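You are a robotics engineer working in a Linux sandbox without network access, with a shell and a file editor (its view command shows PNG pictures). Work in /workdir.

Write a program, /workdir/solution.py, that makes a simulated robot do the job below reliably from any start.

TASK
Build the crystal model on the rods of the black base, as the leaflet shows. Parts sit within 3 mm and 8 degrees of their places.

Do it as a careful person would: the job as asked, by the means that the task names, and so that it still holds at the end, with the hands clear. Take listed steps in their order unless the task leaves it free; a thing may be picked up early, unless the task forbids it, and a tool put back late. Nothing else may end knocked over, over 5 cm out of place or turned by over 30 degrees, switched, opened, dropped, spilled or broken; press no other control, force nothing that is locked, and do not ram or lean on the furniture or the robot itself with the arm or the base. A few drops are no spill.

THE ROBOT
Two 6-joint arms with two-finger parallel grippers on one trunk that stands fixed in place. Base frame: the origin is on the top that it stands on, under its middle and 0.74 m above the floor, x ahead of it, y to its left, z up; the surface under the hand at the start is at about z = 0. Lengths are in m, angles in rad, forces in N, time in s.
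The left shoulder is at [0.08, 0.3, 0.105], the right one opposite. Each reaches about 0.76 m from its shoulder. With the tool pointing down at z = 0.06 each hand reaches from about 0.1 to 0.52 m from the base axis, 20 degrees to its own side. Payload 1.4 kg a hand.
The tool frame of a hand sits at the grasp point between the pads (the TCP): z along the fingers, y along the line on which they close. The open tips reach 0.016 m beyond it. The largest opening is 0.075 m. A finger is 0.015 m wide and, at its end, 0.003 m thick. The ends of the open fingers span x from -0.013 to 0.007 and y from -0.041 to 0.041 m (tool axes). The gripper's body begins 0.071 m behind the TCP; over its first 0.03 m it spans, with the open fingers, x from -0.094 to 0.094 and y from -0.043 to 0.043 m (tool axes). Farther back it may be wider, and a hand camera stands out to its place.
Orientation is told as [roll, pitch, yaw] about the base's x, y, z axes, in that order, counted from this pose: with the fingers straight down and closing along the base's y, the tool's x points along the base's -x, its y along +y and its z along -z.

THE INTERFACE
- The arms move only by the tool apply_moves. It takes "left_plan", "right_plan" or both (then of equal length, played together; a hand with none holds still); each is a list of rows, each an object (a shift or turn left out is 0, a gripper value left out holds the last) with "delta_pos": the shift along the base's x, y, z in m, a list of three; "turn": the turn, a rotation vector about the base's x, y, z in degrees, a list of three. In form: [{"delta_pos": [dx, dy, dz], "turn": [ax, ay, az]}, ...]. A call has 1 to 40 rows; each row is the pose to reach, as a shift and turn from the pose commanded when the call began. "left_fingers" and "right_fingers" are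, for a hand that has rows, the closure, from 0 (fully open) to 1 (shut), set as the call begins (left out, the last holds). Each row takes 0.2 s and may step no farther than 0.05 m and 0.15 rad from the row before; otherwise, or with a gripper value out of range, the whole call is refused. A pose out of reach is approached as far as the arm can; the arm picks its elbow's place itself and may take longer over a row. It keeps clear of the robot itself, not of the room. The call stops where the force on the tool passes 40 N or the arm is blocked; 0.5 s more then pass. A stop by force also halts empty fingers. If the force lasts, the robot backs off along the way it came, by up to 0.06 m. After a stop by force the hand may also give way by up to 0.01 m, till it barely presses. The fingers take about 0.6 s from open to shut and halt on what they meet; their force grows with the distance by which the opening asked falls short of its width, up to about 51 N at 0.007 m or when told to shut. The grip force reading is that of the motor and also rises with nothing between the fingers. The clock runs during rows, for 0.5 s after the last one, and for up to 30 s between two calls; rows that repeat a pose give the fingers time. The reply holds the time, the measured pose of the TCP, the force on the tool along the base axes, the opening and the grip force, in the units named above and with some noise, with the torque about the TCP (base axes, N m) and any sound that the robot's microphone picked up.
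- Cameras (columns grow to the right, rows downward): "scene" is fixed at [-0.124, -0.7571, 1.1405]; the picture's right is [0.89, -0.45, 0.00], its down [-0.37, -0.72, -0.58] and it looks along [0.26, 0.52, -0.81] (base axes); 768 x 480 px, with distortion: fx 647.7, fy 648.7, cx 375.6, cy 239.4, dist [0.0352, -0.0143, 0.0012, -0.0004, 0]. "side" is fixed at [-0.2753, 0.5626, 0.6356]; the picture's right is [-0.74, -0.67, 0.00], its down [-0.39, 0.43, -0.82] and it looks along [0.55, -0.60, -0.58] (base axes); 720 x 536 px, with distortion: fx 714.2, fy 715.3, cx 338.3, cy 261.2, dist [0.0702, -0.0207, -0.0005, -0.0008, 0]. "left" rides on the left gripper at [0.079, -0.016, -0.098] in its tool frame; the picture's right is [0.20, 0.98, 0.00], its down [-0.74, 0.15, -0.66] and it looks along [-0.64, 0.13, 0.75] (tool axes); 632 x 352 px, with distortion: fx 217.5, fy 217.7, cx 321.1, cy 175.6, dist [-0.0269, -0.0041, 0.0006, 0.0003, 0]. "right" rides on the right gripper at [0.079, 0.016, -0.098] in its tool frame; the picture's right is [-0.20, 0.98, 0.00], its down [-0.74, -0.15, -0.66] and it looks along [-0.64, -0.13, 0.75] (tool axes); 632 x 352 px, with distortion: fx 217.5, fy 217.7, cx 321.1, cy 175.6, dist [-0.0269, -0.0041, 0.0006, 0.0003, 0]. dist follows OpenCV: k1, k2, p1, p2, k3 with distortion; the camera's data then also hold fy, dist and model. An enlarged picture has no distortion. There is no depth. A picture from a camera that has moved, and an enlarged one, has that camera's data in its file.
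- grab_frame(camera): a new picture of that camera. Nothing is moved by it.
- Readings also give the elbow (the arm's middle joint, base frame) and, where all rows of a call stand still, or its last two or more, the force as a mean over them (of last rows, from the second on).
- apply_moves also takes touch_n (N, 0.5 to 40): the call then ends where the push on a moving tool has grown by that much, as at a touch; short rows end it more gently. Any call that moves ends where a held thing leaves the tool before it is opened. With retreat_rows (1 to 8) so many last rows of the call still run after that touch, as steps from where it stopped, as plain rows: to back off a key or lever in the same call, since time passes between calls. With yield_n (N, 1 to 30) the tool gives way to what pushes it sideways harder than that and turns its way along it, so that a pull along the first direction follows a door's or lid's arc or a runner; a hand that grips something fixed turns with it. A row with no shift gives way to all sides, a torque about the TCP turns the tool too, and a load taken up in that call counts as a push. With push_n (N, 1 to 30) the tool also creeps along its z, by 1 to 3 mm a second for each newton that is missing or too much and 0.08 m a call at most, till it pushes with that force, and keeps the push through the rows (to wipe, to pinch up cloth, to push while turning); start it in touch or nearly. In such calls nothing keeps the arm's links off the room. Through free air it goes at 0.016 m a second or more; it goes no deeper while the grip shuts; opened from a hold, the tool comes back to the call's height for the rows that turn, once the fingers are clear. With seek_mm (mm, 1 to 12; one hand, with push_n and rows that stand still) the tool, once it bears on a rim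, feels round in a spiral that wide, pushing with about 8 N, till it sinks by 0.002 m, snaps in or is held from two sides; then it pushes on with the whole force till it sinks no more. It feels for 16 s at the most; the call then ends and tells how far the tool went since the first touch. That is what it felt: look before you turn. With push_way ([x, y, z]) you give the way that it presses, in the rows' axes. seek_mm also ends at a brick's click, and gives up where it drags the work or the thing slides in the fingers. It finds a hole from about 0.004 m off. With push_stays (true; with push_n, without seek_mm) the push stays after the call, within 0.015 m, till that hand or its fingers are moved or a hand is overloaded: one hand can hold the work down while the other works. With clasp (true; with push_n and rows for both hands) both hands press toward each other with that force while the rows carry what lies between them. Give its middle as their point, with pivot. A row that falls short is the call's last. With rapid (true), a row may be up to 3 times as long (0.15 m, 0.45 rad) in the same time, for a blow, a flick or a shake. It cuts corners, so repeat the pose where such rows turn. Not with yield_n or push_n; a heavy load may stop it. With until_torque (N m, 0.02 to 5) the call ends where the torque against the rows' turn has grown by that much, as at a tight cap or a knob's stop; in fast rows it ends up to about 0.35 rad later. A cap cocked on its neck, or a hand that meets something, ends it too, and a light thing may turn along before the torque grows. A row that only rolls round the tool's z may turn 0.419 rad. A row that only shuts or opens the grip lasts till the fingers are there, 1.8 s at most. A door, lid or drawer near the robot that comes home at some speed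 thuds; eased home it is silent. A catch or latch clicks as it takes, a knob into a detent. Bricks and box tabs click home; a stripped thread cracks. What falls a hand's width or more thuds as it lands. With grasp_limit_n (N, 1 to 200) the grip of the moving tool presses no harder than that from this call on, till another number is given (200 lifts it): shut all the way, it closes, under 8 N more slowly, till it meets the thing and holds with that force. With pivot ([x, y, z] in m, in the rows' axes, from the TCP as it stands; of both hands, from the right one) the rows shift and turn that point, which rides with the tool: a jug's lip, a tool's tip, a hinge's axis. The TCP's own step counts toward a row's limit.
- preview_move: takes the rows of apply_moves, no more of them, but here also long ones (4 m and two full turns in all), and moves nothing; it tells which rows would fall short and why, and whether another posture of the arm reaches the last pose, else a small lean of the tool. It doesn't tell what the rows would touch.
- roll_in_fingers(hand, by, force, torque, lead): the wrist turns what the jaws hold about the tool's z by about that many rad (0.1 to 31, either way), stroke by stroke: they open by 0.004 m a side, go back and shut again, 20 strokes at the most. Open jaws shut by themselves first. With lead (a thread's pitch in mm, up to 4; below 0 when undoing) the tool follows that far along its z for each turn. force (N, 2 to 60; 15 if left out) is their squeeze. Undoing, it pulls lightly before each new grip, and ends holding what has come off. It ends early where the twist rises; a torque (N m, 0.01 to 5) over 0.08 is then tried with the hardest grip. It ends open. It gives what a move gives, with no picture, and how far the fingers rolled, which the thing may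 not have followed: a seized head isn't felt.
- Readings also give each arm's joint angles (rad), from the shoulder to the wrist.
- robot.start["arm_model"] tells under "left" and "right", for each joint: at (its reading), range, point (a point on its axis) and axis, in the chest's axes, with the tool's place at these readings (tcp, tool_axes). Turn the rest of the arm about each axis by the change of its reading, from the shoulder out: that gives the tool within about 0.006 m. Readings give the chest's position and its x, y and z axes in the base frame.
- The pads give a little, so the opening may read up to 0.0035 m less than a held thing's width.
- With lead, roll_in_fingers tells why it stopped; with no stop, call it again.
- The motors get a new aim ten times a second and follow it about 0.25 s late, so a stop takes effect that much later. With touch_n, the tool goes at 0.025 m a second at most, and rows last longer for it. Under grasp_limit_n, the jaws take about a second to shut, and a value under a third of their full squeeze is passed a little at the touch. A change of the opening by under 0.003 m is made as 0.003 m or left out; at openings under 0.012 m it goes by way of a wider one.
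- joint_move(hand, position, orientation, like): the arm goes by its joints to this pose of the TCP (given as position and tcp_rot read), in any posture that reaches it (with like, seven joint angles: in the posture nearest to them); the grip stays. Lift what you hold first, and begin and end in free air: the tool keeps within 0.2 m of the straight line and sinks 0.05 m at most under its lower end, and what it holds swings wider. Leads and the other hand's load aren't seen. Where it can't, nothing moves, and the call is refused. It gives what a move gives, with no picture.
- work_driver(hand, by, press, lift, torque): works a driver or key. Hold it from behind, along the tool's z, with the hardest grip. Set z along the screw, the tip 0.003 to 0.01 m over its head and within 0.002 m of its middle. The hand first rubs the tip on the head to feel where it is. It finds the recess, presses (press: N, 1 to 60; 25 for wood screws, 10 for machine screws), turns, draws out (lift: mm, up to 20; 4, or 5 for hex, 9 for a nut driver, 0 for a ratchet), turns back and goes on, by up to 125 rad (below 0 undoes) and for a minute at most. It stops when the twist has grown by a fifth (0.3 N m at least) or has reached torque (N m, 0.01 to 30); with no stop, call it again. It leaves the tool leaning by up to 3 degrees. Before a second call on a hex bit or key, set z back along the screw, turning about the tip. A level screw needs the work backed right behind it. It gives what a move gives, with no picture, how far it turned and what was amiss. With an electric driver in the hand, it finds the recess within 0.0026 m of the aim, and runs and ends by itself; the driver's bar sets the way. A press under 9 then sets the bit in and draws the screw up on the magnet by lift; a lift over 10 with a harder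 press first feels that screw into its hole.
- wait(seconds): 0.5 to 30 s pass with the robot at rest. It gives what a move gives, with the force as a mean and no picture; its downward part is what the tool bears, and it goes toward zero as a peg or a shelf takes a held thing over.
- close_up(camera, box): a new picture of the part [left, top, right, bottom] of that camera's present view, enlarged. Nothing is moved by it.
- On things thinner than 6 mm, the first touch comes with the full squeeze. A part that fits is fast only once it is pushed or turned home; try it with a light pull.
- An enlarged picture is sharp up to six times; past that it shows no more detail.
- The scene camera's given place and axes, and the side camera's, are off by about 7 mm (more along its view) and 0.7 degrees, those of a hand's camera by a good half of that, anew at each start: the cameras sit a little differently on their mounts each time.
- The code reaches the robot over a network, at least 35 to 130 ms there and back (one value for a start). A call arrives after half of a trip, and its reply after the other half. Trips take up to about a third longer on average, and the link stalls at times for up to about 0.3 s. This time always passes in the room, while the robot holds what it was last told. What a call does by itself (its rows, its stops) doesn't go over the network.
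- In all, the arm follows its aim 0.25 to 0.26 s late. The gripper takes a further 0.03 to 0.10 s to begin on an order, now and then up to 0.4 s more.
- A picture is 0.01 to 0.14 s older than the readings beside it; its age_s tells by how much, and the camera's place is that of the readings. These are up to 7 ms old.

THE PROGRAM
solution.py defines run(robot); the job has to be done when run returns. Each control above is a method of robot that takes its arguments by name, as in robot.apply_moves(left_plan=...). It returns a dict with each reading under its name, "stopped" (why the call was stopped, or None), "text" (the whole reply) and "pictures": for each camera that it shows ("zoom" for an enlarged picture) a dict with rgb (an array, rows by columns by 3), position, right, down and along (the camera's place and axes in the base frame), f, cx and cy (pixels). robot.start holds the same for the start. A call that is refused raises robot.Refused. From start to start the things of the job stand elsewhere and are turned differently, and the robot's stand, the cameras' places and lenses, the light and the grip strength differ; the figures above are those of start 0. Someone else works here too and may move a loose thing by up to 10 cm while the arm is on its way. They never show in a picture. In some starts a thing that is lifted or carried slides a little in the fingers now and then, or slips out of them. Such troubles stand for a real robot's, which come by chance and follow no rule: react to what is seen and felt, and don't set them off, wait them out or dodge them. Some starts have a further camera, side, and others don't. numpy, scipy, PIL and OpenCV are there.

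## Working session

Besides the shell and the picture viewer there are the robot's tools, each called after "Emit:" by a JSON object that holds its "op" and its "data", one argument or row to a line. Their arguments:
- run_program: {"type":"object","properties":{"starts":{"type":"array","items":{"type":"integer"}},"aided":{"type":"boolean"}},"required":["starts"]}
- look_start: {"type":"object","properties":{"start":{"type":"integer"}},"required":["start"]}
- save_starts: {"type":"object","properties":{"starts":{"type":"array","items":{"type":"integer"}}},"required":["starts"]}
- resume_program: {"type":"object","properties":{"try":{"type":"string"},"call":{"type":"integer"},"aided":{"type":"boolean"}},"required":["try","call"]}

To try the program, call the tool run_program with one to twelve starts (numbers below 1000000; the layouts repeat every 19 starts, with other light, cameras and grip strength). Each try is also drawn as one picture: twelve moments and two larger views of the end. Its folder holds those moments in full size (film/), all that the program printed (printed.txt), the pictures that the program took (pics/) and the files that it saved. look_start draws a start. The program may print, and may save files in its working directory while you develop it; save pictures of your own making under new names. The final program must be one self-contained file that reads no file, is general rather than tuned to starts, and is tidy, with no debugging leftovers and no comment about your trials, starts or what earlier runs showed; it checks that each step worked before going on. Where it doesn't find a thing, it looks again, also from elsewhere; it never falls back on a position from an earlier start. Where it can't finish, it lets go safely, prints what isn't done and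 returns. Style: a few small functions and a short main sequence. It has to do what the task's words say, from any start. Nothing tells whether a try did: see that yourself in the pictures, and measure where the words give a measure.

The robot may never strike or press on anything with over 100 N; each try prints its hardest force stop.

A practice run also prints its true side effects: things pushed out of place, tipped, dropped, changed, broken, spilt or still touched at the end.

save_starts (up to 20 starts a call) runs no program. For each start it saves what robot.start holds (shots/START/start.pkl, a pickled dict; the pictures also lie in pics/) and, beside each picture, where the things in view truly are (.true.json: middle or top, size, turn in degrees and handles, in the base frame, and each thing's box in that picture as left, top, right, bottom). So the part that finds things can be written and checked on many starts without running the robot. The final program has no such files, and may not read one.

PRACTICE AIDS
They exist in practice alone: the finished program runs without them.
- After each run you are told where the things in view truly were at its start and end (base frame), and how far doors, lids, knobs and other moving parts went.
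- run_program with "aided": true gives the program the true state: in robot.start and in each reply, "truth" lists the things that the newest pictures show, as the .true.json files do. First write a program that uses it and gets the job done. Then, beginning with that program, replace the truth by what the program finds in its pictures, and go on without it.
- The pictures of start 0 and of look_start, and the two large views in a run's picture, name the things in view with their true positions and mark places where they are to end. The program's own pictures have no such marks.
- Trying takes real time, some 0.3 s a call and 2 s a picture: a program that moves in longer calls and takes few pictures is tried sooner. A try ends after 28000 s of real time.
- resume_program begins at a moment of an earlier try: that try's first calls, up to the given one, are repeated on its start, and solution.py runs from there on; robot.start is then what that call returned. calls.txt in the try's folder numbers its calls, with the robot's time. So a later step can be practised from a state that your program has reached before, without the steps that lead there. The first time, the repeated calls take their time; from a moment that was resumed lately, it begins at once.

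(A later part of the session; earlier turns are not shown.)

```bash
cd /workdir && cat src/c_base.py src/d_room.py
```

```text
# ---------------------------------------------------------------- the base

def on_base(base, points):
    """Points of the base, whose pose is [x, y, rise, turn vector], in the room."""
    return points @ turn(base[3:]).T + base[:3]


def square(half, count=40):
    """Points on the four sides of a square on the plate, and the sides' outward normals."""
    normals = np.repeat([X, Y, -X, -Y], count, axis=0)
    along = np.tile(np.linspace(-0.85, 0.85, count), 4)[:, None]
    return half * (normals + along * np.cross(UP, normals)) + PLATE_TOP * UP, normals


def ridge(profile, width, axis):
    """How clearly each sample is a bright line on a dark ground, from 0 to 1."""
    ground = np.maximum(np.roll(profile, width, axis), np.roll(profile, -width, axis))
    return np.nan_to_num(np.clip((profile - ground) / (profile + 15), 0, 1))


def spot_base(view, around, reach, rise):
    """Rough pose of the base: where four long bright lines make a square on a dark plate."""
    steps = np.arange(-reach - 0.09, reach + 0.09, 0.001)
    found = []
    for yaw in around[5] + np.radians(np.arange(-45, 45, 3)):
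        points = grid(steps, steps, [PLATE_TOP + rise])[:, :, 0] @ about(UP, yaw).T + [*around[:2], 0]
        top = view.at(view.grey, points)
        score = -cv2.blur(np.nan_to_num(top, nan=150), (140, 140)) / 150
        for axis in 0, 1:
            lines = np.minimum(ridge(top, 3, axis), 0.3) / 0.3
            lines = cv2.blur(cv2.dilate(lines, np.ones(np.roll([2, 1], axis))), tuple(np.roll([75, 1], axis)))
            lines = blur(cv2.dilate(lines, np.ones(np.roll([7, 1], axis))), 2)
            score += np.roll(lines, 44, axis) + np.roll(lines, -44, axis)
        inner = score[90:-90, 90:-90]
        found.append((inner.max(), *points[90:-90, 90:-90].reshape(-1, 3)[inner.argmax(), :2], rise, 0, 0, yaw))
    return np.array(max(found)[1:])


def fit_base(view, base):
    """Pose of the base from its white square, and the share of the square that was seen."""
    points, normals = square(SQUARE_HALF)
    image, start = blur(view.grey, max(0.6, 0.0004 * view.scale(base[:3]))), base
    for reach, run in (40, 25), (30, 25), (15, 9), (6, 1), (6, 1):
        shifts = np.arange(-reach - 14, reach + 15)[:, None] * 0.0002
        across = on_base(base, points[:, None] + shifts * normals[:, None])
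        lines = ridge(view.at(image, across), 14, 1)[:, 14:-14]
        if run > 1:
            lines = np.vstack([cv2.blur(np.sqrt(side), (5, run)) for side in np.split(lines, 4)])
        seen = lines.max(1) > 0.08
        weights = np.clip(lines - 0.8 * lines.max(1, keepdims=True), 1e-6, None)[..., None]
        rays = unit((across[:, 14:-14] * weights).sum(1) / weights.sum(1) - view.p)[seen]

        def misses(b):
            aside = unit(np.cross(rays, np.cross(UP, normals[seen]) @ turn(b[3:]).T))
            return np.r_[((on_base(b, points[seen]) - view.p) * aside).sum(1) * 1000, (b - start) * 3]

        fit = least_squares(misses, base, loss="cauchy", f_scale=reach / 30, x_scale=[1] * 3 + [10] * 3)
        base = fit.x
    return base, (np.abs(fit.fun[:-6]) < 0.35).sum() / len(points)


def sight_base(arm, around, reach, rises=(-0.02, 0, 0.02), least=0.72):
    """Look for the base within reach of a place: the view, and the pose that it shows or None."""
    view = arm.look(square(0.06 + 0.6 * reach, 2)[0] + [*around[:2], 0], border=20)
    base, share = max((fit_base(view, spot_base(view, around, reach, rise)) for rise in rises), key=lambda fit: fit[1])
    say('sight base', arm.name, reach, base, round(share, 2))
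    return view, base if share > least else None


def find_fingertips(views):
    """Pixels of the two open fingertips, which stay put while the background changes."""
    stack = np.percentile([v.grey for v in views], 70, axis=0).astype(np.float32)
    tips = []
    for guess in wide_pixels(FINGERTIPS, *views[0].arm.mount(np.zeros(6))):
        corner = guess.astype(int) - [35, 30]
        patch = cv2.resize(stack[corner[1]:, corner[0]:][:70, :70], None, fx=4, fy=4, interpolation=cv2.INTER_CUBIC)
        dark = patch < 0.6 * np.percentile(patch[-60:], 10) + 0.4 * np.median(patch[:100])
        count, labels = cv2.connectedComponents(cv2.morphologyEx(np.uint8(dark), cv2.MORPH_OPEN, np.ones((5, 5))))
        rows, columns = np.nonzero(labels == 1 + np.bincount(labels[-60:].ravel(), minlength=count)[1:].argmax())
        tips.append(corner + np.array([columns[rows < rows.min() + 8].mean() + 0.5, rows.min()]) / 4 - 0.5)
    return np.array(tips)


def calibrate(arms, sightings, fingertips, base):
    """Fit joint offsets and camera mounts to (view, base as seen in it) pairs; gives the base's pose."""
    relative = [(v, (b[:3] + 0.05 * turn(b[3:])[:, 2] - v.p) @ v.R, v.R.T @ turn(b[3:])) for v, b in sightings]

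    def misses(x):
        errors = dict(zip(arms, x[3:].reshape(2, 12)))
        out = [x[3:] / np.tile([0.04] * 6 + [0.005] * 3 + [0.01] * 3, 2)]
        out += [2 * (wide_pixels(FINGERTIPS, *a.mount(errors[a][6:])) - fingertips[a]).ravel() for a in arms]
        for view, middle, axes in relative:
            p, R = view.arm.camera(view.read + errors[view.arm][:6], errors[view.arm][6:])
            twist = turn_of(R @ axes @ about(UP, -x[2]))
            out += [(p + R @ middle - [x[0], x[1], 0.05]) * 800, twist * 200]
        return np.concatenate(out)

    fit = least_squares(misses, np.r_[base[[0, 1, 5]], np.zeros(24)], loss="soft_l1", x_scale=0.01)
    say('misfit mm', (norm(fit.fun[32:].reshape(-1, 6)[:, :3]) / 0.8).round(1))
    if norm(fit.fun[32:].reshape(-1, 6)[:, :3]).max() > 0.008 * 800:
        raise Trouble("the views of the base do not agree")
    for arm, error in zip(arms, fit.x[3:].reshape(2, 12)):
        arm.offsets, arm.mount_error = error[:6], error[6:]
    return np.array([*fit.x[:2], 0, 0, 0, fit.x[2]])


# ---------------------------------------------------------------- keeping clear

CELL, CORNER = 0.002, np.array([-0.3, -0.9])
FLOOR = grid(CORNER[0] + CELL * np.arange(600), CORNER[1] + CELL * np.arange(900))
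AHEAD = np.array([0.35, 0.03, 0, 0, 0, 0])
MARGINS, TALLEST_PART = (0.004, 0.009, 0.018), 0.07
PEGS = grid([-0.035, 0.035], [-0.09, -0.03, 0.03, 0.09], [0.024]).reshape(-1, 3)


def turned(points, x, y, yaw):
    """Points on the table in the frame of a thing that stands at x, y, yaw."""
    return (points[..., :2] - [x, y]) @ about(UP, yaw)[:2, :2]


class Scene:
    """What is known of the table, and the two arms over it."""

    def __init__(self, robot):
        self.arms = [Arm(robot, "left", 1), Arm(robot, "right", -1)]
        self.base, self.leaflet = AHEAD, AHEAD[:3] + 0.2 * X
        self.boards, self.parts, self.lost = [], [], []

    def other(self, arm):
        return self.arms[arm is self.arms[0]]

    def tip(self, rod):
        return on_base(self.base, ROD_TIPS[rod])

    def loose(self, kind):
        return [part for part in self.parts if part.kind is kind and part.rod is None]

    def stack(self, rod):
        return [part for part in self.parts if part.rod == rod]

    def seat(self, rod):
        """Height of what is on the rod so far."""
        return PLATE_TOP + sum(2 * part.kind.half for part in self.stack(rod))

    def in_line(self, rod, sights):
        """0 to 1 for each line of sight to a rod: how nearly another rod lines up with it."""
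        others = np.array([self.tip(k) for k in range(5) if k != rod]) - self.tip(rod)
        return np.maximum(1 - abs(unit(np.cross(sights, UP)) @ others.T).min(1) / 0.02, 0)

    def missing(self, kind):
        return kind.count - sum(part.kind is kind for part in self.parts)

    def open_table(self, points):
        """Whether points lie where loose parts can be: not behind the leaflet or the wall."""
        back, aside = np.moveaxis(turned(points, *self.leaflet), -1, 0)
        return back < np.where(abs(aside) > LEAFLET_HALF + 0.005, 0.17, -0.002)

    def relief(self, skip_part=None, skip_rod=None):
        """Height maps of the table, widened by each of MARGINS; the last allows for things being moved."""
        heights = np.where(FLOOR[..., 0] > self.leaflet[0] + 0.19, 1, 0).astype(np.float32)
        heights[(FLOOR[..., 0] < 0.01) & (abs(FLOOR[..., 1]) < 0.035)] = 1
        for pose, half in [(self.base[[0, 1, 5]], PLATE_HALF)] + [(board, BOARD_HALF) for board in self.boards]:
            heights[(abs(turned(FLOOR, *pose)) < half).all(-1)] = BOARD_TOP
        back, aside = np.moveaxis(turned(FLOOR, *self.leaflet), -1, 0)
        slope = np.clip((back + 0.004) / np.tan(LEAFLET_LEAN), 0, LEAFLET_SLANT * np.cos(LEAFLET_LEAN))
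        heights = np.maximum(heights, slope * (abs(aside) < LEAFLET_HALF + 0.008), dtype=np.float32)
        posts = [((0.03, 0, 0.12), 0.05), ((0.06, 0.3, 0.13), 0.045), ((0.06, -0.3, 0.13), 0.045)]
        posts += [(self.tip(rod), ROD_RADIUS) for rod in range(5) if rod != skip_rod]
        posts += [(peg, ROD_RADIUS) for x, y, yaw in self.boards for peg in PEGS @ about(UP, yaw).T + [x, y, 0]]
        posts += [post for part in self.parts if part is not skip_part for post in part.posts()]
        for top, radius in posts:
            i, j = np.int32((top[:2] - CORNER) / CELL)
            near = np.s_[max(i - 30, 0):i + 30, max(j - 30, 0):j + 30]
            heights[near] = np.maximum(heights[near], top[2] * (norm(FLOOR[near] - top[:2]) < radius))
        discs = [cv2.getStructuringElement(cv2.MORPH_ELLIPSE, (2 * round(m / CELL) + 1,) * 2) for m in MARGINS]
        fine, medium, coarse = [cv2.dilate(heights, disc) for disc in discs]
        if all(part.rod is None for part in self.parts):
            coarse = np.maximum(coarse, ROD_TIPS[1, 2] * (norm(FLOOR - self.base[:2]) < 0.15))
        return fine, medium, np.maximum(coarse, TALLEST_PART)

    def elbow_room(self, arm, q, ahead=()):
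        """Least gap, for each posture, between the arm and the other one, now and in the postures ahead of it."""
        other = self.other(arm)
        (hand, bones), (other_hand, other_bones) = arm.body(q), other.body(np.array([other.q, *ahead]))
        return np.min([cKDTree(np.vstack(theirs)).query(mine)[0].min(1) - girth for mine, theirs, girth in (
            (hand, other_hand, 0.03), (hand, other_bones, 0.06), (bones, other_hand, 0.06), (bones, other_bones, 0.08))], axis=0)

    def clearance(self, arm, q, heights):
        """For each posture: positive where the arm can pass freely."""
        return np.min([headroom(arm.shape(), *forward(arm.side, q), heights) - 0.012, arm.own_room(q), self.elbow_room(arm, q)], axis=0)

    def route(self, arm, goal, heights):
        """Waypoints of a free way to the goal, or None."""
        least = min(0, self.clearance(arm, np.array([arm.q, goal]), heights).min() - 0.003)

        def free(a, b):
            return self.clearance(arm, np.linspace(a, b, int(abs(a - b).max() / 0.08) + 3), heights).min() > least

        if free(arm.q, goal):
            return [goal]
        detours = arm.q + RNG.uniform(-0.1, 1.1, (400, 1)) * (goal - arm.q)
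        detours += RNG.normal([0, -0.6, -0.1, 0, 0, 0], 0.4, (400, 6)) * RNG.uniform(0.2, 1.3, (400, 1))
        detours = detours[arm.leeway(detours) > 0]
        detours = detours[np.argsort(norm(detours - arm.q) + norm(detours - goal))]
        detours = detours[self.clearance(arm, detours, heights) > 0.01][:60]
        for detour in detours:
            if free(arm.q, detour) and free(detour, goal):
                return [detour, goal]
        first = next((d for d in detours[::-1] if free(arm.q, d)), None)
        second = next((d for d in detours[::-1] if first is not None and free(d, goal) and free(first, d)), None)
        return None if second is None else [first, second, goal]

    def go(self, arm, *goals):
        """Move the arm to the first of these postures that it has a way to."""
        heights = self.relief()[-1]
        for goal in goals:
            waypoints = self.route(arm, goal, heights)
            if waypoints:
                return arm.travel(waypoints)
        raise Trouble(f"no free way for the {arm.name} arm")

    def park(self, arm):
        if abs(arm.q - parked(arm)).max() > 0.1:
            self.go(arm, parked(arm))

    def make_room(self, arm, point):
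        """Park the other arm if it is near the point."""
        other = self.other(arm)
        if norm(other.body(other.q[None])[0][..., :2] - point[:2]).min() < 0.3:
            self.park(other)

    def overhead(self, arm, p, R):
        """A posture over a pose that is high enough to travel at; the hand tips forward if it must."""
        heights = self.relief()[-1]
        for _ in range(8):
            p = p + UP * max(0, 0.016 - headroom(arm.shape(), p, R, heights))
            q = np.clip(inverse(arm.side, p, R), *LIMITS + [[0.03], [-0.03]] + np.clip(arm.offsets, [[0], [-1]], [[1], [0]]))
            R = forward(arm.side, q)[1]
        return q

    def rise(self, arm):
        """Lift the hand straight up to where it can travel."""
        arm.slide(*forward(arm.side, self.overhead(arm, *arm.pose)), stride=0.02)

    def viewpoints(self, arm, target, distances, rows=(45, 85), count=3000):
        """Free postures from which the hand camera has the target in clear view, and its sight lines."""
        place, axes = arm.mount(arm.mount_error)
        R = turn(RNG.normal(0, 0.2, (count, 3))) @ hand_axes(RNG.uniform(-2.5, 2.5, count), RNG.uniform(-0.4, 1.3, count))
        pixels = RNG.uniform([210, rows[0]], [430, rows[1]], (count, 2))
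        sights = (R @ axes @ unit(np.c_[(pixels - CENTRE) / FOCAL, np.ones(count)])[..., None])[..., 0]
        q = inverse(arm.side, target - sights * RNG.uniform(*distances, (count, 1)) - R @ place, R)
        fine, _, coarse = self.relief()
        lines = target - sights * np.arange(0.035, distances[0], 0.006)[:, None, None]
        keep = np.flatnonzero((arm.leeway(q) > 0) & (height_over(lines, fine).min(0) > 0))[:300]
        keep = keep[self.clearance(arm, q[keep], coarse) > 0.01] if len(keep) else keep
        return q[keep], sights[keep]


def parked(arm):
    return np.array([0.7 * arm.side, -0.15, 1.55, 1.25, 0, 0])


def height_over(points, heights):
    cells = np.clip(np.int32((points[..., :2] - CORNER) / CELL + 0.5), 0, np.array(heights.shape) - 1)
    return points[..., 2] - heights[cells[..., 0], cells[..., 1]]


def headroom(shape, p, R, heights):
    """How far each pose of a hand could sink before it touches; fingertips may come closest."""
    return (height_over(placed(shape, p, R), heights) - np.clip(0.15 * (0.016 - shape[:, 2]), 0, 0.008)).min(-1)
```

```bash
cd /workdir && cat src/e_setup.py src/f_parts.py src/g_find.py
```

```text
# ---------------------------------------------------------------- getting to know the table

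def first_look(scene):
    """Find the base roughly, from high over the shoulders."""
    for arm, heading in [(a, h) for h in (0.7, 0.45, 1.0) for a in scene.arms]:
        arm.travel([np.array([-heading * arm.side, -0.25, 1.68, 1.45, 0, 0])])
        _, base = sight_base(arm, AHEAD, 0.2)
        arm.travel([parked(arm)])
        if base is not None:
            return base * [1, 1, 0, 0, 0, 1]
    raise Trouble("the base was not found")


def circle_base(scene, arm, wide):
    """Sightings of the base from varied postures of an arm; a wide view from each posture is added to wide."""
    sightings, visited = [], [arm.q]
    while len(sightings) < 7 and len(visited) < 15:
        q, sights = scene.viewpoints(arm, scene.base[:3], (0.22, 0.36), count=6000)
        q = q[sights[:, 2] < -0.62]
        novelty = np.min([norm((q - v) * [2, 1, 1, 1.5, 1.5, 0.6]) for v in visited], axis=0)
        scene.go(arm, *q[np.argsort(-novelty)[:8]])
        visited.append(arm.q)
        wide.append(arm.look())
        for reach in 0.05, 0.15:
            view, base = sight_base(arm, scene.base, reach)
            if base is not None:
                scene.base = base * [1, 1, 0, 0, 0, 1]
                sightings.append((view, base))
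                break
    scene.park(arm)
    if len(sightings) < 4:
        raise Trouble(f"the {arm.name} camera could not make out the base")
    return sightings


def calibrate_on_base(scene):
    """Calibrate both arms and place the base; gives the wide views taken on the way."""
    for arm in scene.arms:
        arm.travel([np.r_[arm.q[0], parked(arm)[1:]], parked(arm)])
    scene.base, wide = first_look(scene), []
    scene.leaflet = scene.base[:3] + 0.05 * X
    sightings = [sighting for arm in scene.arms for sighting in circle_base(scene, arm, wide)]
    tips = {arm: find_fingertips([v for v in wide if v.arm is arm]) for arm in scene.arms}
    scene.base = calibrate(scene.arms, sightings, tips, scene.base)
    for view in wide:
        view.place()
    return wide


def relocate_base(scene, arm):
    """Look whether the base still stands where it did, and follow it with what is on its rods if not."""
    scene.park(scene.other(arm))
    for _ in range(4):
        q, sights = scene.viewpoints(arm, scene.base[:3], (0.24, 0.36))
        scene.go(arm, *q[np.argsort(sights[:, 2] + 0.3 * RNG.random(len(q)))[:8]])
        _, base = sight_base(arm, scene.base, 0.12, rises=[0], least=0.4)
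        if base is not None and norm(base[2:5] * [10, 1, 1]) < 0.1:
            if norm((base - scene.base)[[0, 1, 5]] * [1, 1, 0.06]) > 0.004:
                scene.base = base * [1, 1, 0, 0, 0, 1]
                for part in scene.parts:
                    if part.rod is not None:
                        part.centre[:2] = scene.tip(part.rod)[:2]
            return


def find_leaflet(views, base):
    """x, y and yaw of the middle of the leaflet's foot: the plane on which all views agree."""
    def sheet(x, yaw, aside, slant):
        return grid([0], aside, slant)[0] @ (about(UP, yaw) @ about(Y, LEAFLET_LEAN)).T + [x, base[1], 0]

    def agreement(x, yaw):
        points = sheet(x, yaw, np.arange(-0.2, 0.2, 0.008), np.arange(0.03, 0.25, 0.008))
        values = np.nan_to_num([view.at(texture, points) for view, texture in zip(views, textures)])
        return (values.sum(0) ** 2 - (values ** 2).sum(0)).mean()

    shades = [np.log(v.grey + 20) for v in views]
    textures = [v.past_hand(np.tanh(6 * (blur(s, 1.5) - blur(s, 6)))) for v, s in zip(views, shades)]
    best = np.array([base[0] + 0.17, 0])
    for count, step in (10, 1), (4, 0.25):
        steps = np.arange(-count, count + 1) * step
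        best = max(best + grid(0.012 * steps, 0.06 * steps).reshape(-1, 2), key=lambda pose: agreement(*pose))
    aside = np.arange(-0.45, 0.45, 0.003)
    shade = mosaic(views, [s - np.median(s) for s in shades], sheet(*best, aside, np.arange(0.03, 0.28, 0.005)))
    upper, lower = shade[:, 28:].mean(1), shade[:, :16].mean(1)
    fit = np.convolve(upper, np.ones(140), "same") - 0.5 * np.convolve(lower, np.r_[np.zeros(106), np.ones(30), np.zeros(4)], "same")
    return np.r_[sheet(*best, [aside[fit.argmax()]], [0])[0, 0, :2], best[1]]


def mosaic(views, images, points):
    """What most views show at the points."""
    values = np.ma.masked_invalid([v.at(v.past_hand(image), points) for v, image in zip(views, images)])
    return np.ma.median(values, axis=0).filled(0)


def survey(scene, spots):
    """Wide views from above that show each of the spots on the table about twice."""
    def showing(arm, q, points):
        p, R = arm.camera(q)
        pixels = wide_pixels(points, p, R)
        clear = ((pixels > 12) & (pixels < [620, 135])).all(-1)
        return clear * np.minimum(2 * sharpness(p[..., None, :], points), 1)

    views, spots = [], spots[scene.open_table(spots)]
    for arm in scene.arms:
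        mine = spots[spots[:, 1] * arm.side > 0]
        if len(mine):
            scene.park(scene.other(arm))
            q, _ = scene.viewpoints(arm, mine[RNG.integers(len(mine), size=3000)], (0.22, 0.34))
            shown, wanted = showing(arm, q, mine), np.ones(len(mine))
            while len(q) and (shown @ wanted).max() > 1 + 0.03 * len(mine):
                best = np.argsort(-shown @ wanted / (1 + 0.1 * norm(q - arm.q)))[:8]
                scene.go(arm, *q[best])
                views.append(arm.look())
                shown[best[0]], wanted = 0, wanted * (1 - 0.75 * showing(arm, arm.q, mine))
    return views


def sharpness(eye, points):
    """How well an eye sees points on the table: best from near and from above."""
    return (0.3 * (eye - points)[..., 2] / norm(eye - points) ** 2) ** 2


TABLE = grid(np.arange(0.11, 0.62, 0.03), np.arange(-0.555, 0.56, 0.03), [0.02]).reshape(-1, 3)


# ---------------------------------------------------------------- seeing the parts

class Kind:
    """A sort of part: a ball or a tube with a bore along its axis. Its tint passes `least` only on it."""

    def __init__(self, name, count, radius, length, tint, least):
        self.name, self.count, self.radius, self.half = name, count, radius, length / 2
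        self.tint, self.least = tint, least
        self.ball = length < 3 * radius
        self.grip = 0 if self.ball else self.half - 0.014
        self.gap = 2 * radius + 0.018


GREEN = Kind("green ball", 8, 0.0177, 0.033, lambda r, g, b: 2.5 * (g - np.maximum(r, b)) / (g + 25), 0.55)
PURPLE = Kind("purple ball", 1, 0.0163, 0.030, lambda r, g, b: 2 * ((r + 2 * b) / 3 - g) / (b + 25), 0.25)
ORANGE = Kind("orange spacer", 1, 0.0064, 0.047, lambda r, g, b: 3.3 * (2 * r - g - b) / (2 * r + 40), 1.35)
WHITE = Kind("white spacer", 4, 0.0065, 0.057, lambda r, g, b: 3.3 * np.log((b + 20) / np.sqrt(r + 20)), None)
KINDS = ORANGE, PURPLE, GREEN, WHITE
BORE, MOUTH, COUNTERSINK = 0.0033, 0.0047, 0.0011


class Part:
    def __init__(self, kind, centre, axis=UP):
        self.kind, self.centre, self.axis = kind, centre, axis
        self.rod, self.failures = None, 0

    def spine(self, count=9):
        return self.centre + np.linspace(-1, 1, count)[:, None] * self.axis * self.kind.half * (not self.kind.ball)

    def posts(self):
        top = self.kind.radius * (1 if self.kind.ball else norm(self.axis[:2]))
        return [(point + top * UP, self.kind.radius) for point in self.spine(1 if self.kind.ball else 9)]

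    def box(self, slack):
        return (self.spine(2)[:, None] + shell([-1] * 3, [1] * 3, 3) * (self.kind.radius + slack) * 0.8).reshape(-1, 3)


def search(score, starts, spread, rounds, count=500):
    """Maximise score(trials, scale) by breeding from the best trials at a shrinking scale."""
    for k in range(rounds):
        scale, size = 0.65 ** k, count if k else 4 * count
        a, b, c = starts[RNG.integers(len(starts), size=(3, size))]
        trials = np.vstack([starts, a + 0.4 * (b - c) * (k > 2) + RNG.normal(size=a.shape) * spread * scale])
        scores = score(trials, scale)
        starts = trials[np.argsort(-scores)[:25]]
    return starts[0], scores.max()


def layer(view, kind, width):
    """The picture as it is compared across outlines: a kind's tint, or else colours on a log scale."""
    image = blur(view.rgb, max(0.5, 0.7 * width))
    return kind.tint(*np.moveaxis(image, -1, 0)) if kind else np.log(image + 20)


def outline(kind, centre, axis, eye):
    """Points on the outlines of parts as the eye sees them, and the outward normals there."""
    centre, axis = centre[:, None], axis[:, None]
    sight, angle = unit(centre - eye), np.linspace(0.1, 2 * np.pi + 0.1, 48 if kind.ball else 16, endpoint=False)[:, None]
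    side = unit(np.cross(axis + 1e-4, sight))
    along = np.cross(sight, side)
    if kind.ball:
        normals, near = np.cos(angle) * side + np.sin(angle) * along, kind.radius / norm(centre - eye)[..., None]
        rim = kind.radius * (normals * np.sqrt(1 - near ** 2) - sight * near)
        height = (rim * axis).sum(-1, keepdims=True)
        return centre + rim - axis * (height - np.clip(height, -kind.half, kind.half)), normals
    facing = (axis * sight).sum(-1, keepdims=True)
    depth = np.cross(axis, side) * np.sign(facing)
    ends = centre + np.sign(np.sin(angle)) * kind.half * axis + kind.radius * (np.cos(angle) * side + np.sin(angle) * depth)
    hand, place = grid([-1, 1], np.linspace(-0.95, 0.95, 14)).reshape(-1, 2).T[..., None]
    flanks = centre + place * kind.half * axis + hand * kind.radius * side
    normals = unit(np.cos(angle) * abs(facing) * side + np.sin(angle) * along)
    return np.hstack([ends, flanks]), np.hstack([normals, hand * side])


def contrast(view, image, inner, outer):
    """0 to 1 for pairs of points: how much the colours differ, or how much higher one value is inside."""
    step = np.nan_to_num(view.at(image, inner) - view.at(image, outer))
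    step = 4 * norm(step) if image.ndim == 3 else np.maximum(3 * step, 0)
    return step / (step + 1)


def hole_evidence(view, colours, kind, centre, axis, width):
    """0 to 1: how clearly the near end of the bore shows as a dark disc, partly hidden by its countersink."""
    eye = unit(view.p - centre - np.sign((axis * (view.p - centre)).sum(-1, keepdims=True)) * kind.half * axis)
    facing = (axis * eye).sum(-1, keepdims=True)
    end = (centre + np.sign(facing) * (kind.half - COUNTERSINK) * axis)[:, None]
    side, angle = unit(np.cross(axis, [0.6, 0.7, 0.1]))[:, None], np.arange(16)[:, None] * np.pi / 8
    ring, width = np.cos(angle) * side + np.sin(angle) * np.cross(axis[:, None], side), np.clip(width, 0.0005, 0.0015)
    radius = np.minimum(BORE, MOUTH - COUNTERSINK * ring @ (eye / np.maximum(abs(facing), 0.2))[..., None])
    dark = contrast(view, -colours.max(-1), end + (radius - width) * ring, end + (radius + width) * ring)
    return dark.mean(-1) * np.clip(abs(facing[:, 0]) / 0.25, 0, 1)


def evidence(view, kind, centre, axis, width):
    """How well parts at these poses explain the view, at a coarseness of width."""
    pixels = width * view.scale(centre[0])
    points, normals = outline(kind, centre, axis, view.p)
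    colours, outer = layer(view, None, pixels), points + width * normals
    edges = contrast(view, colours, points - width * normals, outer).mean(-1)
    tints = contrast(view, layer(view, kind, pixels), points - (width + 0.001 * kind.ball) * normals, outer).mean(-1)
    if kind.ball:
        return 0.5 * edges + 0.5 * tints
    return 0.45 * edges + 0.35 * tints + 0.2 * hole_evidence(view, colours, kind, centre, axis, width)


def fit_part(view, kind, starts, reach, swing, penalty):
    """The part that fits best near the starts, which are rows of centre and axis, and its score."""
    def score(poses, scale):
        width = np.clip(0.5 * reach * scale, max(0.0003, 0.8 / view.scale(poses[0, :3])), 0.003)
        centre, axis = poses[:, :3], unit(poses[:, 3:])
        return evidence(view, kind, centre, axis, width) - penalty(centre, axis)

    pose, value = search(score, starts, np.repeat([reach, swing], 3) * 0.6, 12)
    return Part(kind, pose[:3], unit(pose[3:]) * (1 if pose[5] >= 0 else -1)), value


def fit_bore(view, part, swing):
    """Direction of a ball's bore, and how clearly it shows."""
    colours = layer(view, None, 0.0004 * view.scale(part.centre))
    best, value = search(lambda axes, scale: hole_evidence(view, colours, part.kind, part.centre, unit(axes), 0.003 * scale),
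                         part.axis[None], swing, 10)
    return unit(best) * (1 if best[2] >= 0 else -1), value


def resting_poses(kind, point, eye):
    """Ways for a part to stand or lie on the table or a board so that it is seen at the point."""
    poses = []
    for floor in 0, BOARD_TOP:
        def level(z):
            return point + (eye - point) * (z - point[2]) / (eye[2] - point[2])
        poses += [np.r_[level(floor + kind.half), UP]] * 6
        for yaw in np.arange(0, np.pi, 0.26) if not kind.ball else ():
            poses.append(np.r_[level(floor + kind.radius), np.cos(yaw), np.sin(yaw), 0])
    return np.array(poses)


def rest_height(kind, axis):
    """Height of a part's centre over what it rests on."""
    return abs(axis[:, 2]) * kind.half + norm(axis[:, :2]) * kind.radius if not kind.ball else np.full(len(axis), kind.half)


def unrest(kind):
    """Penalty for poses in which a part would not rest on the table or a board."""
    def penalty(centre, axis):
        off_floor = abs(centre[:, 2] - rest_height(kind, axis) - BOARD_TOP / 2) - BOARD_TOP / 2
        return 15 * np.maximum(off_floor - 0.002, 0) + 0.4 * abs(axis[:, 2]) * norm(axis[:, :2])
    return penalty


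def see_loose(view, kind, point):
    """The part that rests near a point, or None, and whether it was seen beyond doubt, bore and all."""
    part, score = fit_part(view, kind, resting_poses(kind, point, view.p), 0.015, 0.15 * (not kind.ball), unrest(kind))
    clarity = 1
    if kind.ball:
        part.axis, clarity = fit_bore(view, part, 1)
    event('loose', view=view, part=part, score=score, clarity=clarity, point=point)
    return part if score > 0.36 else None, score > 0.5 and clarity > 0.33


# ---------------------------------------------------------------- finding the parts

def consensus(scene, views, images, height):
    """Table points at a height, and the mean of the images there, weighted by how well each view sees them."""
    points = grid(np.arange(0.05, 0.68, 0.002), np.arange(-0.62, 0.62, 0.002), [height])[:, :, 0]
    total, weights = 0, 0.1
    for view, image in zip(views, images):
        values = view.at(view.past_hand(image), points)
        weight = sharpness(view.p, points) * np.isfinite(values)
        total, weights = total + np.nan_to_num(values) * weight, weights + weight
    return points, total / weights * scene.open_table(points)


def peaks(points, values, apart, count):
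    """The highest places of a map, no two closer than apart."""
    values, found = values.copy(), []
    for _ in range(count):
        best = np.unravel_index(values.argmax(), values.shape)
        found.append((values[best], points[best]))
        values[norm(points - points[best]) < apart] = -np.inf
    return found


def find_boards(scene, views):
    """x, y and yaw of the wooden boards."""
    wood = [np.clip(6 * (v.rgb[..., 0] - v.rgb[..., 1]) / (v.rgb[..., 0] + 20) - 0.3, 0, 0.6) / 0.6 for v in views]
    points, share = consensus(scene, views, wood, BOARD_TOP)
    offsets, boards = grid(*[np.arange(-75, 76) * 0.002] * 2), []
    yaws = np.radians(np.arange(-90, 90, 2))
    masks = [(abs(turned(offsets, 0, 0, yaw)) < BOARD_HALF).all(-1) for yaw in yaws]
    scores = np.array([cv2.filter2D(np.float32(share), -1, mask / mask.sum(), borderType=cv2.BORDER_CONSTANT) for mask in masks])
    poses = np.dstack([points[..., :2], yaws[scores.argmax(0)] / 1000])
    return [pose * [1, 1, 1000] for score, pose in peaks(poses, scores.max(0), 0.2, 2) if score > 0.5]


def likeness(view, kind):
    """0 to 1 for each pixel: a small patch of the kind's colour or, for white, a dark hole in a light ring."""
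    if kind is WHITE:
        light, away = view.rgb.min(2), norm(grid(*[np.arange(-8, 9)] * 2))
        rings = np.max([cv2.erode(light, np.uint8(abs(away - radius) < 0.5)) for radius in (3, 4, 5, 6, 7.5)], axis=0)
        return cv2.dilate(np.clip(4 * (rings - light) / np.percentile(light, 80) - 0.6, 0, 1), np.ones((7, 7)))
    tint = layer(view, kind, 0)
    patches = cv2.morphologyEx(tint, cv2.MORPH_TOPHAT, np.ones((55, 55) if kind.ball else (25, 25)))
    return np.clip(2 * np.minimum(tint - kind.least, patches - 0.1), 0, 1)


def candidates(scene, views, kind):
    """Places where parts of a kind seem to be, the likeliest first, each with its score."""
    images, found = [likeness(view, kind) for view in views], []
    tops = [2 * kind.half, 2 * kind.half + BOARD_TOP]
    for height in [0.022] if kind.ball else tops if kind is WHITE else [0.007, 0.028]:
        points, share = consensus(scene, views, images, height)
        found += peaks(points - kind.half * UP * (kind is WHITE), blur(share, 200 * kind.radius), 0.028, kind.count + 4)
    return sorted(found, key=lambda f: -f[0])


def close_look(scene, point, slack, earlier=()):
    """An enlarged view of a place on the table, from another side than the earlier views."""
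    arm = scene.arms[int(point[1] < 0)]
    scene.make_room(arm, point)
    q, sights = scene.viewpoints(arm, point, (0.17, 0.26))
    cost = 3 * abs(sights[:, 2] + 0.8) + 0.15 * norm(q - arm.q)
    for view in earlier:
        cost += 3 * np.maximum(abs(unit(sights[:, :2]) @ unit((point - view.p)[:2])) - 0.3, 0)
    scene.go(arm, *q[np.argsort(cost)[:8]])
    return arm.look(point + slack * np.vstack([np.eye(3), -np.eye(3)]))


def inspect(scene, kind, point, patience):
    """The part near a point, looked at from several sides if need be; None if there is none."""
    views = []
    while len(views) < patience:
        views.append(close_look(scene, point, 0.02 + kind.half, views))
        part, sure = see_loose(views[-1], kind, point)
        if sure:
            return part
        if part:
            point, patience = part.centre, 4
    return None


def take_stock(scene, views):
    """Add the parts that are still missing to the scene, as far as the views lead to them."""
    for kind in KINDS:
        tried = []
        for score, point in candidates(scene, views, kind) if scene.missing(kind) else ():
            known = np.vstack([part.spine() for part in scene.parts] + tried + [UP])
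            if scene.missing(kind) and score > 0.15 and norm(known[:, :2] - point[:2]).min() > 0.02:
                tried.append(point)
                part = inspect(scene, kind, point, 1 + (score > 0.5))
                say('inspect', kind.name, round(score, 2), point, part and (part.centre, part.axis))
                if part and all(norm(part.centre - other.centre) > 0.012 for other in scene.parts):
                    scene.parts.append(part)
```

```bash
cd /workdir && cat src/h_plan.py src/i_hand.py
```

```text
# ---------------------------------------------------------------- choosing grasps

GRIP = np.array([-0.002, 0, 0.007])
HEADINGS, LEANS = np.radians(np.arange(-180, 180, 10)), np.radians(np.arange(-45, 91, 5))
HOVER = 0.016


def sinkage(arm, kind, p, R, finger_heights, body_heights):
    """How far the hand, opened round a part, could sink from each pose."""
    pieces = hand_pieces(arm.side, kind.gap)
    return np.minimum(headroom(np.vstack(pieces[:2]), p, R, finger_heights), headroom(np.vstack(pieces[2:]), p, R, body_heights))


def strain(arm, p, R, lifts):
    """Cost of nearing the joints' limits at these heights over the poses; infinite out of reach."""
    leeway = np.min([arm.leeway(inverse(arm.side, p + np.multiply.outer(lift, UP), R)) for lift in lifts], axis=0)
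    return np.where(leeway > 0.03, 10 * np.maximum(0.25 - leeway, 0) ** 2, np.inf)


def lean_for(axis):
    """The hand's lean that stands a bore upright, for the bore's direction in the tool frame."""
    return (np.arctan2(-axis[..., 0], -axis[..., 2]) + np.pi / 3) % np.pi - np.pi / 3


def upward(axis):
    """A bore's direction in the tool frame, pointing to the end that will be on top."""
    lean = lean_for(axis)
    return axis * np.sign(-axis[..., 0] * np.sin(lean) - axis[..., 2] * np.cos(lean))[..., None]


def grasps(arm, part, maps, any_heading=False):
    """Poses in which the hand can take a part: places, axes and costs."""
    kind, along = part.kind, np.arctan2(part.axis[1], part.axis[0])
    upright = part.axis[2] > 0.99
    headings = along + grid([0, np.pi], [-0.15, 0, 0.15] if kind.ball else [0]).sum(-1).ravel()
    heading, lean, shift = grid(HEADINGS if upright or any_heading and kind.ball else headings, LEANS[LEANS < 0.9],
                                [0] if upright or kind.ball else [0, 0.005, 0.01, 0.02]).reshape(-1, 3).T
    R = hand_axes(heading, lean)
    bore = upward(part.axis @ R)
    p = part.centre + (R @ (bore * (kind.grip - shift)[:, None] - GRIP)[..., None])[..., 0]
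    cost = strain(arm, p, R, (0, 0.035)) + 2 * abs(bore[:, 1]) + 20 * shift + RNG.uniform(0, 0.05, len(p))
    p, R, cost = [values[np.isfinite(cost)] for values in (p, R, cost)]
    if len(p):
        lift = np.maximum(0.001 - sinkage(arm, kind, p, R, *maps[:2]), 0)
        p = p + lift[:, None] * UP
        cramped = sinkage(arm, kind, p, R, maps[1], maps[1]) < 0
        fits = (lift < 0.0055) & (arm.own_room(inverse(arm.side, p, R)) > 0)
        cost = np.where(fits, cost + 60 * lift + 0.4 * cramped, np.inf)
    return [values[np.isfinite(cost)] for values in (p, R, cost)]


def approaches(scene, arm, kind, rod, R, mouth):
    """For hand axes that hold a part upright, its lower mouth so far from the TCP: cost, and depth it can be led to."""
    tip, lean = scene.tip(rod), np.arctan2(R[:, 2, 0], R[:, 2, 2]) % (2 * np.pi) - np.pi
    sight = R @ (GRIP - arm.mount(arm.mount_error)[0])
    p, full = tip - mouth, tip[2] - scene.seat(rod)
    cost, depth = strain(arm, p, R, (-0.03, 0, HOVER + 0.005)), np.zeros(len(R))
    near = np.isfinite(cost) & (lean > -0.01)
    if near.any():
        depth[near] = sinkage(arm, kind, p[near], R[near], scene.relief(skip_rod=rod)[0], scene.relief()[1]) - 0.002
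    depth = np.minimum(depth, full)
    crosswise = unit(sight[:, :2]) @ unit(tip[:2] - [0.06, -0.3 * arm.side])
    cost += 10 * (full - depth) + 1.5 * crosswise ** 2 + 0.8 * (lean - 0.4) ** 2 + 0.3 * scene.in_line(rod, sight)
    return np.where(depth > 0.018, cost, np.inf), depth


def lean_costs(scene, arm, kind, rod):
    """The cost of threading at each of LEANS, with the best heading for it."""
    R = hand_axes(*grid(HEADINGS, LEANS).reshape(-1, 2).T)
    cost, _ = approaches(scene, arm, kind, rod, R, R @ GRIP - (kind.half + kind.grip) * UP)
    return np.minimum(cost.reshape(len(HEADINGS), -1).min(0), 99)


def best_grasp(part, maps, tables):
    """Cost, arm and hand pose of the best way to take a part straight to the rod; tables are lean_costs by arm."""
    options = [(np.inf, None, None, None)]
    for arm, table in tables.items():
        p, R, cost = grasps(arm, part, maps)
        cost = cost + np.interp(lean_for(part.axis @ R), LEANS, table, 99, 99)
        options += [(cost[k] + 0.5 * part.failures, arm, p[k], R[k]) for k in np.argsort(cost)[:1] if cost[k] < 5]
    return min(options, key=lambda option: option[0])


def best_place(scene, arm, part, holds, maps, tables, count=3000):
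    """Cost, and the hand's poses before and after, to move a part to where it can be taken well."""
    kind, ring = part.kind, 0.03 * about(UP, np.arange(12) * np.pi / 6)[:, 0]
    spots = TABLE[scene.open_table(TABLE) & (abs(TABLE[:, 1]) < 0.48) & (TABLE[:, 0] > 0.19)] * [1, 1, 0]
    spots = spots[height_over(spots[:, None] + np.vstack([ring, [0, 0, 0]]), maps[1]).min(1) == 0]
    k = RNG.integers(len(holds[0]), size=count)
    p, R, cost = [values[k] for values in holds]
    lean = lean_for(part.axis @ R)
    if kind.ball:
        lean = np.clip(lean, *RNG.uniform([-0.6, 0], [0, 0.8], (count, 2)).T)
    else:
        lean += RNG.integers(-1, 2, count) * np.pi / 2
    S = hand_axes(RNG.choice(HEADINGS, count), lean)
    axis, offset = [(S @ (v[..., None, :] @ R).swapaxes(1, 2))[..., 0] for v in (part.axis, p - part.centre)]
    centre = spots[RNG.integers(len(spots), size=count)] + np.outer(rest_height(kind, axis), UP)
    cost += strain(arm, centre + offset, S, (0, 0.035)) + 2 * kind.ball * np.arccos(np.minimum(abs(axis[:, 2]), 1))
    k = np.flatnonzero(np.isfinite(cost))
    k = k[sinkage(arm, kind, (centre + offset)[k], S[k], *maps[:2]) > -0.001]
    k = k[arm.own_room(inverse(arm.side, (centre + offset)[k], S[k])) > 0]
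    options = [(np.inf, None, None)]
    for k in k[np.argsort(cost[k] + RNG.exponential(0.3, len(k)))[:25]]:
        after = best_grasp(Part(kind, centre[k], axis[k] * np.sign(axis[k, 2] + 1e-9)), maps, tables)[0]
        options.append((cost[k] + min(after, 8), (p[k], R[k]), (centre[k] + offset[k], S[k])))
    return min(options, key=lambda option: option[0])


def best_relay(scene, part, maps, tables):
    """Cost, arm and hand pose of the best way to take a part that has to be set down again first."""
    options = [(np.inf, None, None, None)]
    for arm in scene.arms:
        holds = grasps(arm, part, maps, any_heading=True)
        cost, grasp, _ = best_place(scene, arm, part, holds, maps, tables) if len(holds[0]) else (np.inf, None, None)
        options += [(cost + 0.5 * part.failures, arm, *grasp)] if grasp else []
    return min(options, key=lambda option: option[0])


# ---------------------------------------------------------------- taking and setting down

SQUEEZE, LOOSE_GRIP, EMPTY = 25, 6, 0.006


def carried(arm):
    """The held part, placed in the room."""
    p, R = arm.pose
    return Part(arm.held.kind, p + R @ arm.held.centre, R @ arm.held.axis)


def pick(scene, arm, part, p, R):
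    """Take a part with the hand in this pose, corrected by a last look from just above it."""
    kind = part.kind
    part.failures += 1
    scene.make_room(arm, p)
    arm.jaws(kind.gap, rows=1)
    scene.go(arm, scene.overhead(arm, p, R))
    arm.slide(p + 0.036 * UP, R, stride=0.02)
    seen, sure = see_loose(arm.look(part.box(0.014)), kind, part.centre)
    say('pick', kind.name, arm.name, 'at', part.centre, part.axis, 'seen', seen and (seen.centre - part.centre) * 1000, sure, 'lean', np.degrees(np.arccos(-R[2, 2])).round())
    scene.parts.remove(part)
    scene.lost.append(part.centre)
    if not seen or norm(seen.centre - part.centre) > 0.012 or sure and abs(seen.axis @ part.axis) < 0.97:
        raise Trouble(f"the {kind.name} is no longer as it was")
    shift = (seen.centre - part.centre) * [1, 1, 0.6]
    p, centre = p + shift, part.centre + shift
    arm.settle(p + 0.012 * UP, R, 0.002, 3)
    arm.settle(p, R, 0.001, 4)
    arm.jaws(0, SQUEEZE, rows=5)
    say('gripped', arm.opening, (arm.pose[0] - p) * 1000)
    p, R = arm.pose
    arm.held = Part(kind, (centre - p) @ R * [1, 0, 1], upward(part.axis @ R))
    if abs(arm.opening - 2 * kind.radius + 0.0015) > 0.0045:
        let_go(scene, arm)
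        raise Trouble(f"the fingers did not shut on the {kind.name}")
    scene.lost.pop()
    for lift in [0.035] if kind.ball else [0.005, 0.01, 0.016, 0.035]:
        arm.slide(p + lift * UP, R)
    scene.rise(arm)
    if arm.opening < EMPTY:
        raise Trouble(f"the {kind.name} slipped out")


def sink(arm, p, R, step, give):
    """Lower the hand to p in short steps, or until it has fallen short of them by give."""
    short = 0
    while arm.pose[0][2] > p[2] + 0.001 and short < give:
        height = arm.pose[0][2]
        arm.slide(np.r_[p[:2], height - step], R)
        short = max(0, short + arm.pose[0][2] - height + step)
        say('   sink', (arm.pose[0] - p) * 1000, 'short', round(short * 1000, 1), PX.last[arm.name + '_ft_force'])


def let_go(scene, arm):
    """Open the fingers and lift the hand clear."""
    kind, arm.held = arm.held.kind, None
    arm.jaws(kind.gap, rows=2)
    p, R = arm.pose
    arm.slide(p + 0.02 * UP, R)
    scene.rise(arm)


def set_down(scene, arm, p, R):
    """Put the held part on the table and see how it has come to rest."""
    scene.make_room(arm, p)
    scene.go(arm, scene.overhead(arm, p, R))
    arm.settle(p + 0.014 * UP, R, 0.003)
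    sink(arm, p - 0.003 * UP, R, 0.003, 0.013)
    part = carried(arm)
    scene.lost.append(part.centre)
    let_go(scene, arm)
    seen = inspect(scene, part.kind, part.centre, 2)
    say('set down', part.centre, part.axis, seen and (seen.centre, seen.axis))
    if seen:
        scene.lost.pop()
        scene.parts.append(seen)


# ---------------------------------------------------------------- threading

def fit_tip(view, guess):
    """Where the tip of an upright rod shows near the guess, and how clearly."""
    sight = unit(guess - view.p)
    side, angle = unit(np.cross(sight, UP)), np.linspace(0.3, np.pi - 0.3, 10)[:, None]
    hand, drop = grid([-1, 1], np.linspace(0.001, 0.023, 12)).reshape(-1, 2).T[..., None]
    normals = np.vstack([np.cos(angle) * side + np.sin(angle) * np.cross(side, sight), hand * side])
    shape = ROD_RADIUS * (normals - UP) - np.vstack([0 * angle, drop]) * UP

    def score(tips, scale):
        width = max(0.0012 * scale, 0.0003, 0.8 / view.scale(guess))
        colours, points = layer(view, None, width * view.scale(guess)), tips[:, None] + shape
        found = contrast(view, colours, points - width * normals, points + width * normals)
        return found.mean(-1) - 6 * norm(tips - guess) - 30 * abs((tips - guess) @ sight)

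    return search(score, guess[None], 0.005, 10)


def fit_held(view, part):
    """Where a held part shows, and how clearly; its distance from the camera is taken as known."""
    sight = unit(part.centre - view.p)
    return fit_part(view, part.kind, np.r_[part.centre, part.axis][None], 0.01, 0.15 * (not part.kind.ball),
                    lambda centre, axis: 8 * abs((centre - part.centre) @ sight) + 0.2 * abs((axis - part.axis) @ sight))


def gauge(scene, arm, tip):
    """Measure the held part against the rod with both hands' cameras; gives the tip's place for this arm."""
    part, rows, gaps, planes = carried(arm), [], [], []
    for eye in scene.other(arm), arm:
        view = eye.look(np.vstack([part.box(0.01), Part(PURPLE, tip - 0.015 * UP).box(0.004)]))
        (rod, rod_score), (seen, score) = fit_tip(view, tip), fit_held(view, part)
        event('gauge', view=view, tip=tip, part=part, rod=rod, seen=seen, scores=(rod_score, score), eye=eye.name, arm=arm)
        say('   view', eye.name, 'rod', (rod - tip) * 1000, 'part', (seen.centre - part.centre) * 1000, np.round([rod_score, score], 2))
        if rod_score < 0.35 or score < 0.18:
            raise Trouble(f"the rod or the {part.kind.name} is not in sight")
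        sight = unit(seen.centre - view.p)
        side = unit(np.cross(sight, UP))
        rows += [10 * side, np.cross(side, sight)]
        gaps += [row @ (seen.centre - rod) for row in rows[-2:]]
        planes.append(np.cross(seen.axis, sight))
    centre, axis = seen.centre - sight * (sight @ (seen.centre - part.centre)), unit(np.cross(*planes))
    p, R = arm.pose
    arm.held.centre = (centre - p) @ R
    if not part.kind.ball:
        arm.held.axis = axis @ R * np.sign(axis[2])
    return centre - np.linalg.lstsq(np.array(rows), np.array(gaps), rcond=None)[0]


def aligned(arm, R, mouth):
    """The hand pose near the axes R that has the held part upright with its lower mouth at this point."""
    axis = R @ arm.held.axis
    R = turn(unit(np.cross(axis, UP)) * np.arccos(min(axis[2], 1))) @ R
    return mouth + arm.held.kind.half * UP - R @ arm.held.centre, R


def best_approach(scene, arm, rod):
    """Hand axes for threading the held part, and the depth that it can be led to; None if there are none."""
    tip, lean = scene.tip(rod), lean_for(arm.held.axis)
    p, R = map(np.array, zip(*[aligned(arm, hand_axes(heading, lean), tip) for heading in HEADINGS]))
    cost, depth = approaches(scene, arm, arm.held.kind, rod, R, tip - p)
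    k = (cost + arm.held.failures * RNG.random(len(cost))).argmin()
    say('approach', arm.held.kind.name, rod, 'cost', cost[k].round(2), 'heading', np.degrees(HEADINGS[k]).round(), 'lean', np.degrees(lean).round(), 'depth', depth[k].round(3), 'of', (tip[2] - scene.seat(rod)).round(3))
    return (R[k], depth[k]) if np.isfinite(cost[k]) else None


def post_watcher(scene, arm, rod, way):
    """Bring the other hand's camera to where it sees the rod's tip from the side, clear of this arm's way."""
    watcher, target = scene.other(arm), scene.tip(rod) + 0.01 * UP
    q, sights = scene.viewpoints(watcher, target, (0.19, 0.33), rows=(50, 115), count=8000)
    alike = unit(sights[:, :2]) @ unit((target - arm.camera(way[0])[0])[:2])
    cost = 3 * (alike ** 2 + abs(sights[:, 2] + 0.35) + norm(watcher.camera(q)[0] - target)) + 2 * scene.in_line(rod, sights)
    cost += 0.1 * norm(q - watcher.q) + 9 * (scene.elbow_room(watcher, q, way) < 0)
    scene.go(watcher, *q[np.argsort(cost)[:10]])
    say('watcher', len(q), 'cost', np.sort(cost)[:2].round(2), 'elev', np.degrees(np.arcsin(-unit(target - watcher.camera(watcher.q)[0])[2])).round(), 'dist', norm(watcher.camera(watcher.q)[0] - target).round(3))


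def line_up(scene, arm, R, tip):
    """Hold the part upright just over the rod until both cameras agree; gives the tip's place for this arm."""
    for _ in range(5):
        arm.settle(*aligned(arm, R, tip + HOVER * UP), 0.0015, 4)
        before, axis = tip - carried(arm).centre, arm.held.axis
        tip = gauge(scene, arm, tip)
        change = tip - carried(arm).centre - before
        say('gauge', 'change', change * 1000, 'tilt', np.degrees(norm(arm.held.axis - axis)).round(1), 'held', arm.held.centre * 1000)
        if norm(change * [1, 1, 0.3]) < 0.0013 and norm(arm.held.axis - axis) < 0.04:
            break
    return tip


def enter(scene, arm, rod, R):
    """Get the held part's bore over the rod's tip; gives the hand's height where the two meet."""
    tip = scene.tip(rod)
    for _ in range(2):
        tip = line_up(scene, arm, R, tip)
        p, R = aligned(arm, R, tip)
        sink(arm, p - 0.01 * UP, R, 0.003, 0.02)
        if arm.pose[0][2] < p[2] - 0.008:
            return p[2]
        say('MISSED', (arm.pose[0] - p) * 1000)
        event('miss', views=[a.look(carried(arm).box(0.02)) for a in (arm, scene.other(arm))])
        arm.slide(p + HOVER * UP, R)
    raise Trouble(f"the {arm.held.kind.name} would not go on the rod")


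def seated(scene, arm, part):
    """Whether a part is seen in its place, by either hand or from further sides."""
    views = []
    while len(views) < 6:
        eyes = [arm, scene.other(arm)][len(views):]
        views.append(eyes[0].look(part.box(0.012)) if eyes else close_look(scene, part.centre, 0.04, views))
        _, score = fit_part(views[-1], part.kind, np.r_[part.centre, UP][None], 0.004, 0,
                            lambda centre, _: 15 * np.maximum(norm(centre - part.centre) - 0.003, 0))
        say('seated?', len(views), round(score, 2))
        event('seat', view=views[-1], part=part, score=score)
        if score > (0.5 if part.kind.ball else 0.42):
            return True
    return False


def thread(scene, arm, rod, R, depth):
    """Lead the held part down over the rod and leave it there."""
    kind, tip = arm.held.kind, scene.tip(rod)
    p, R = aligned(arm, R, tip)
    scene.make_room(arm, tip)
    scene.go(arm, scene.overhead(arm, p + HOVER * UP, R))
    post_watcher(scene, arm, rod, [inverse(arm.side, p - z * UP, R) for z in (0, depth)])
    if rod == 0 and min(fit_tip(eye.look(Part(PURPLE, tip).box(0.015)), tip)[1] for eye in scene.arms) < 0.4:
        raise Trouble("the rod is not where it was")
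    arm.slide(p + (HOVER + 0.004) * UP, R, stride=0.02)
    lowest = enter(scene, arm, rod, R) - depth
    with suppress(Trouble):
        for _ in range(3):
            p, R = arm.pose
            if p[2] > lowest + 0.005:
                arm.slide(np.r_[p[:2], lowest], R, stride=0.007, grasp_limit_n=LOOSE_GRIP)
                say('   lower', ((arm.pose[0] - np.r_[p[:2], lowest]) * 1000), arm.opening, PX.last[arm.name + '_finger_force'], PX.last[arm.name + '_ft_force'])
    part = Part(kind, np.r_[tip[:2], scene.seat(rod) + kind.half])
    part.rod = rod
    scene.parts.append(part)
    let_go(scene, arm)
    return part


def confirm(scene, arm, part):
    """Check that a threaded part is in its place; if it is not seen there, look whether it fell on the table."""
    if not seated(scene, arm, part):
        scene.parts.remove(part)
        count = len(scene.loose(part.kind))
        take_stock(scene, survey(scene, TABLE))
        if len(scene.loose(part.kind)) > count:
            raise Trouble(f"the {part.kind.name} fell off")
        print(f"The {part.kind.name} went on rod {part.rod} but was not seen in its place.")
        scene.parts.append(part)
    event('done', part=part, scene=scene)
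```

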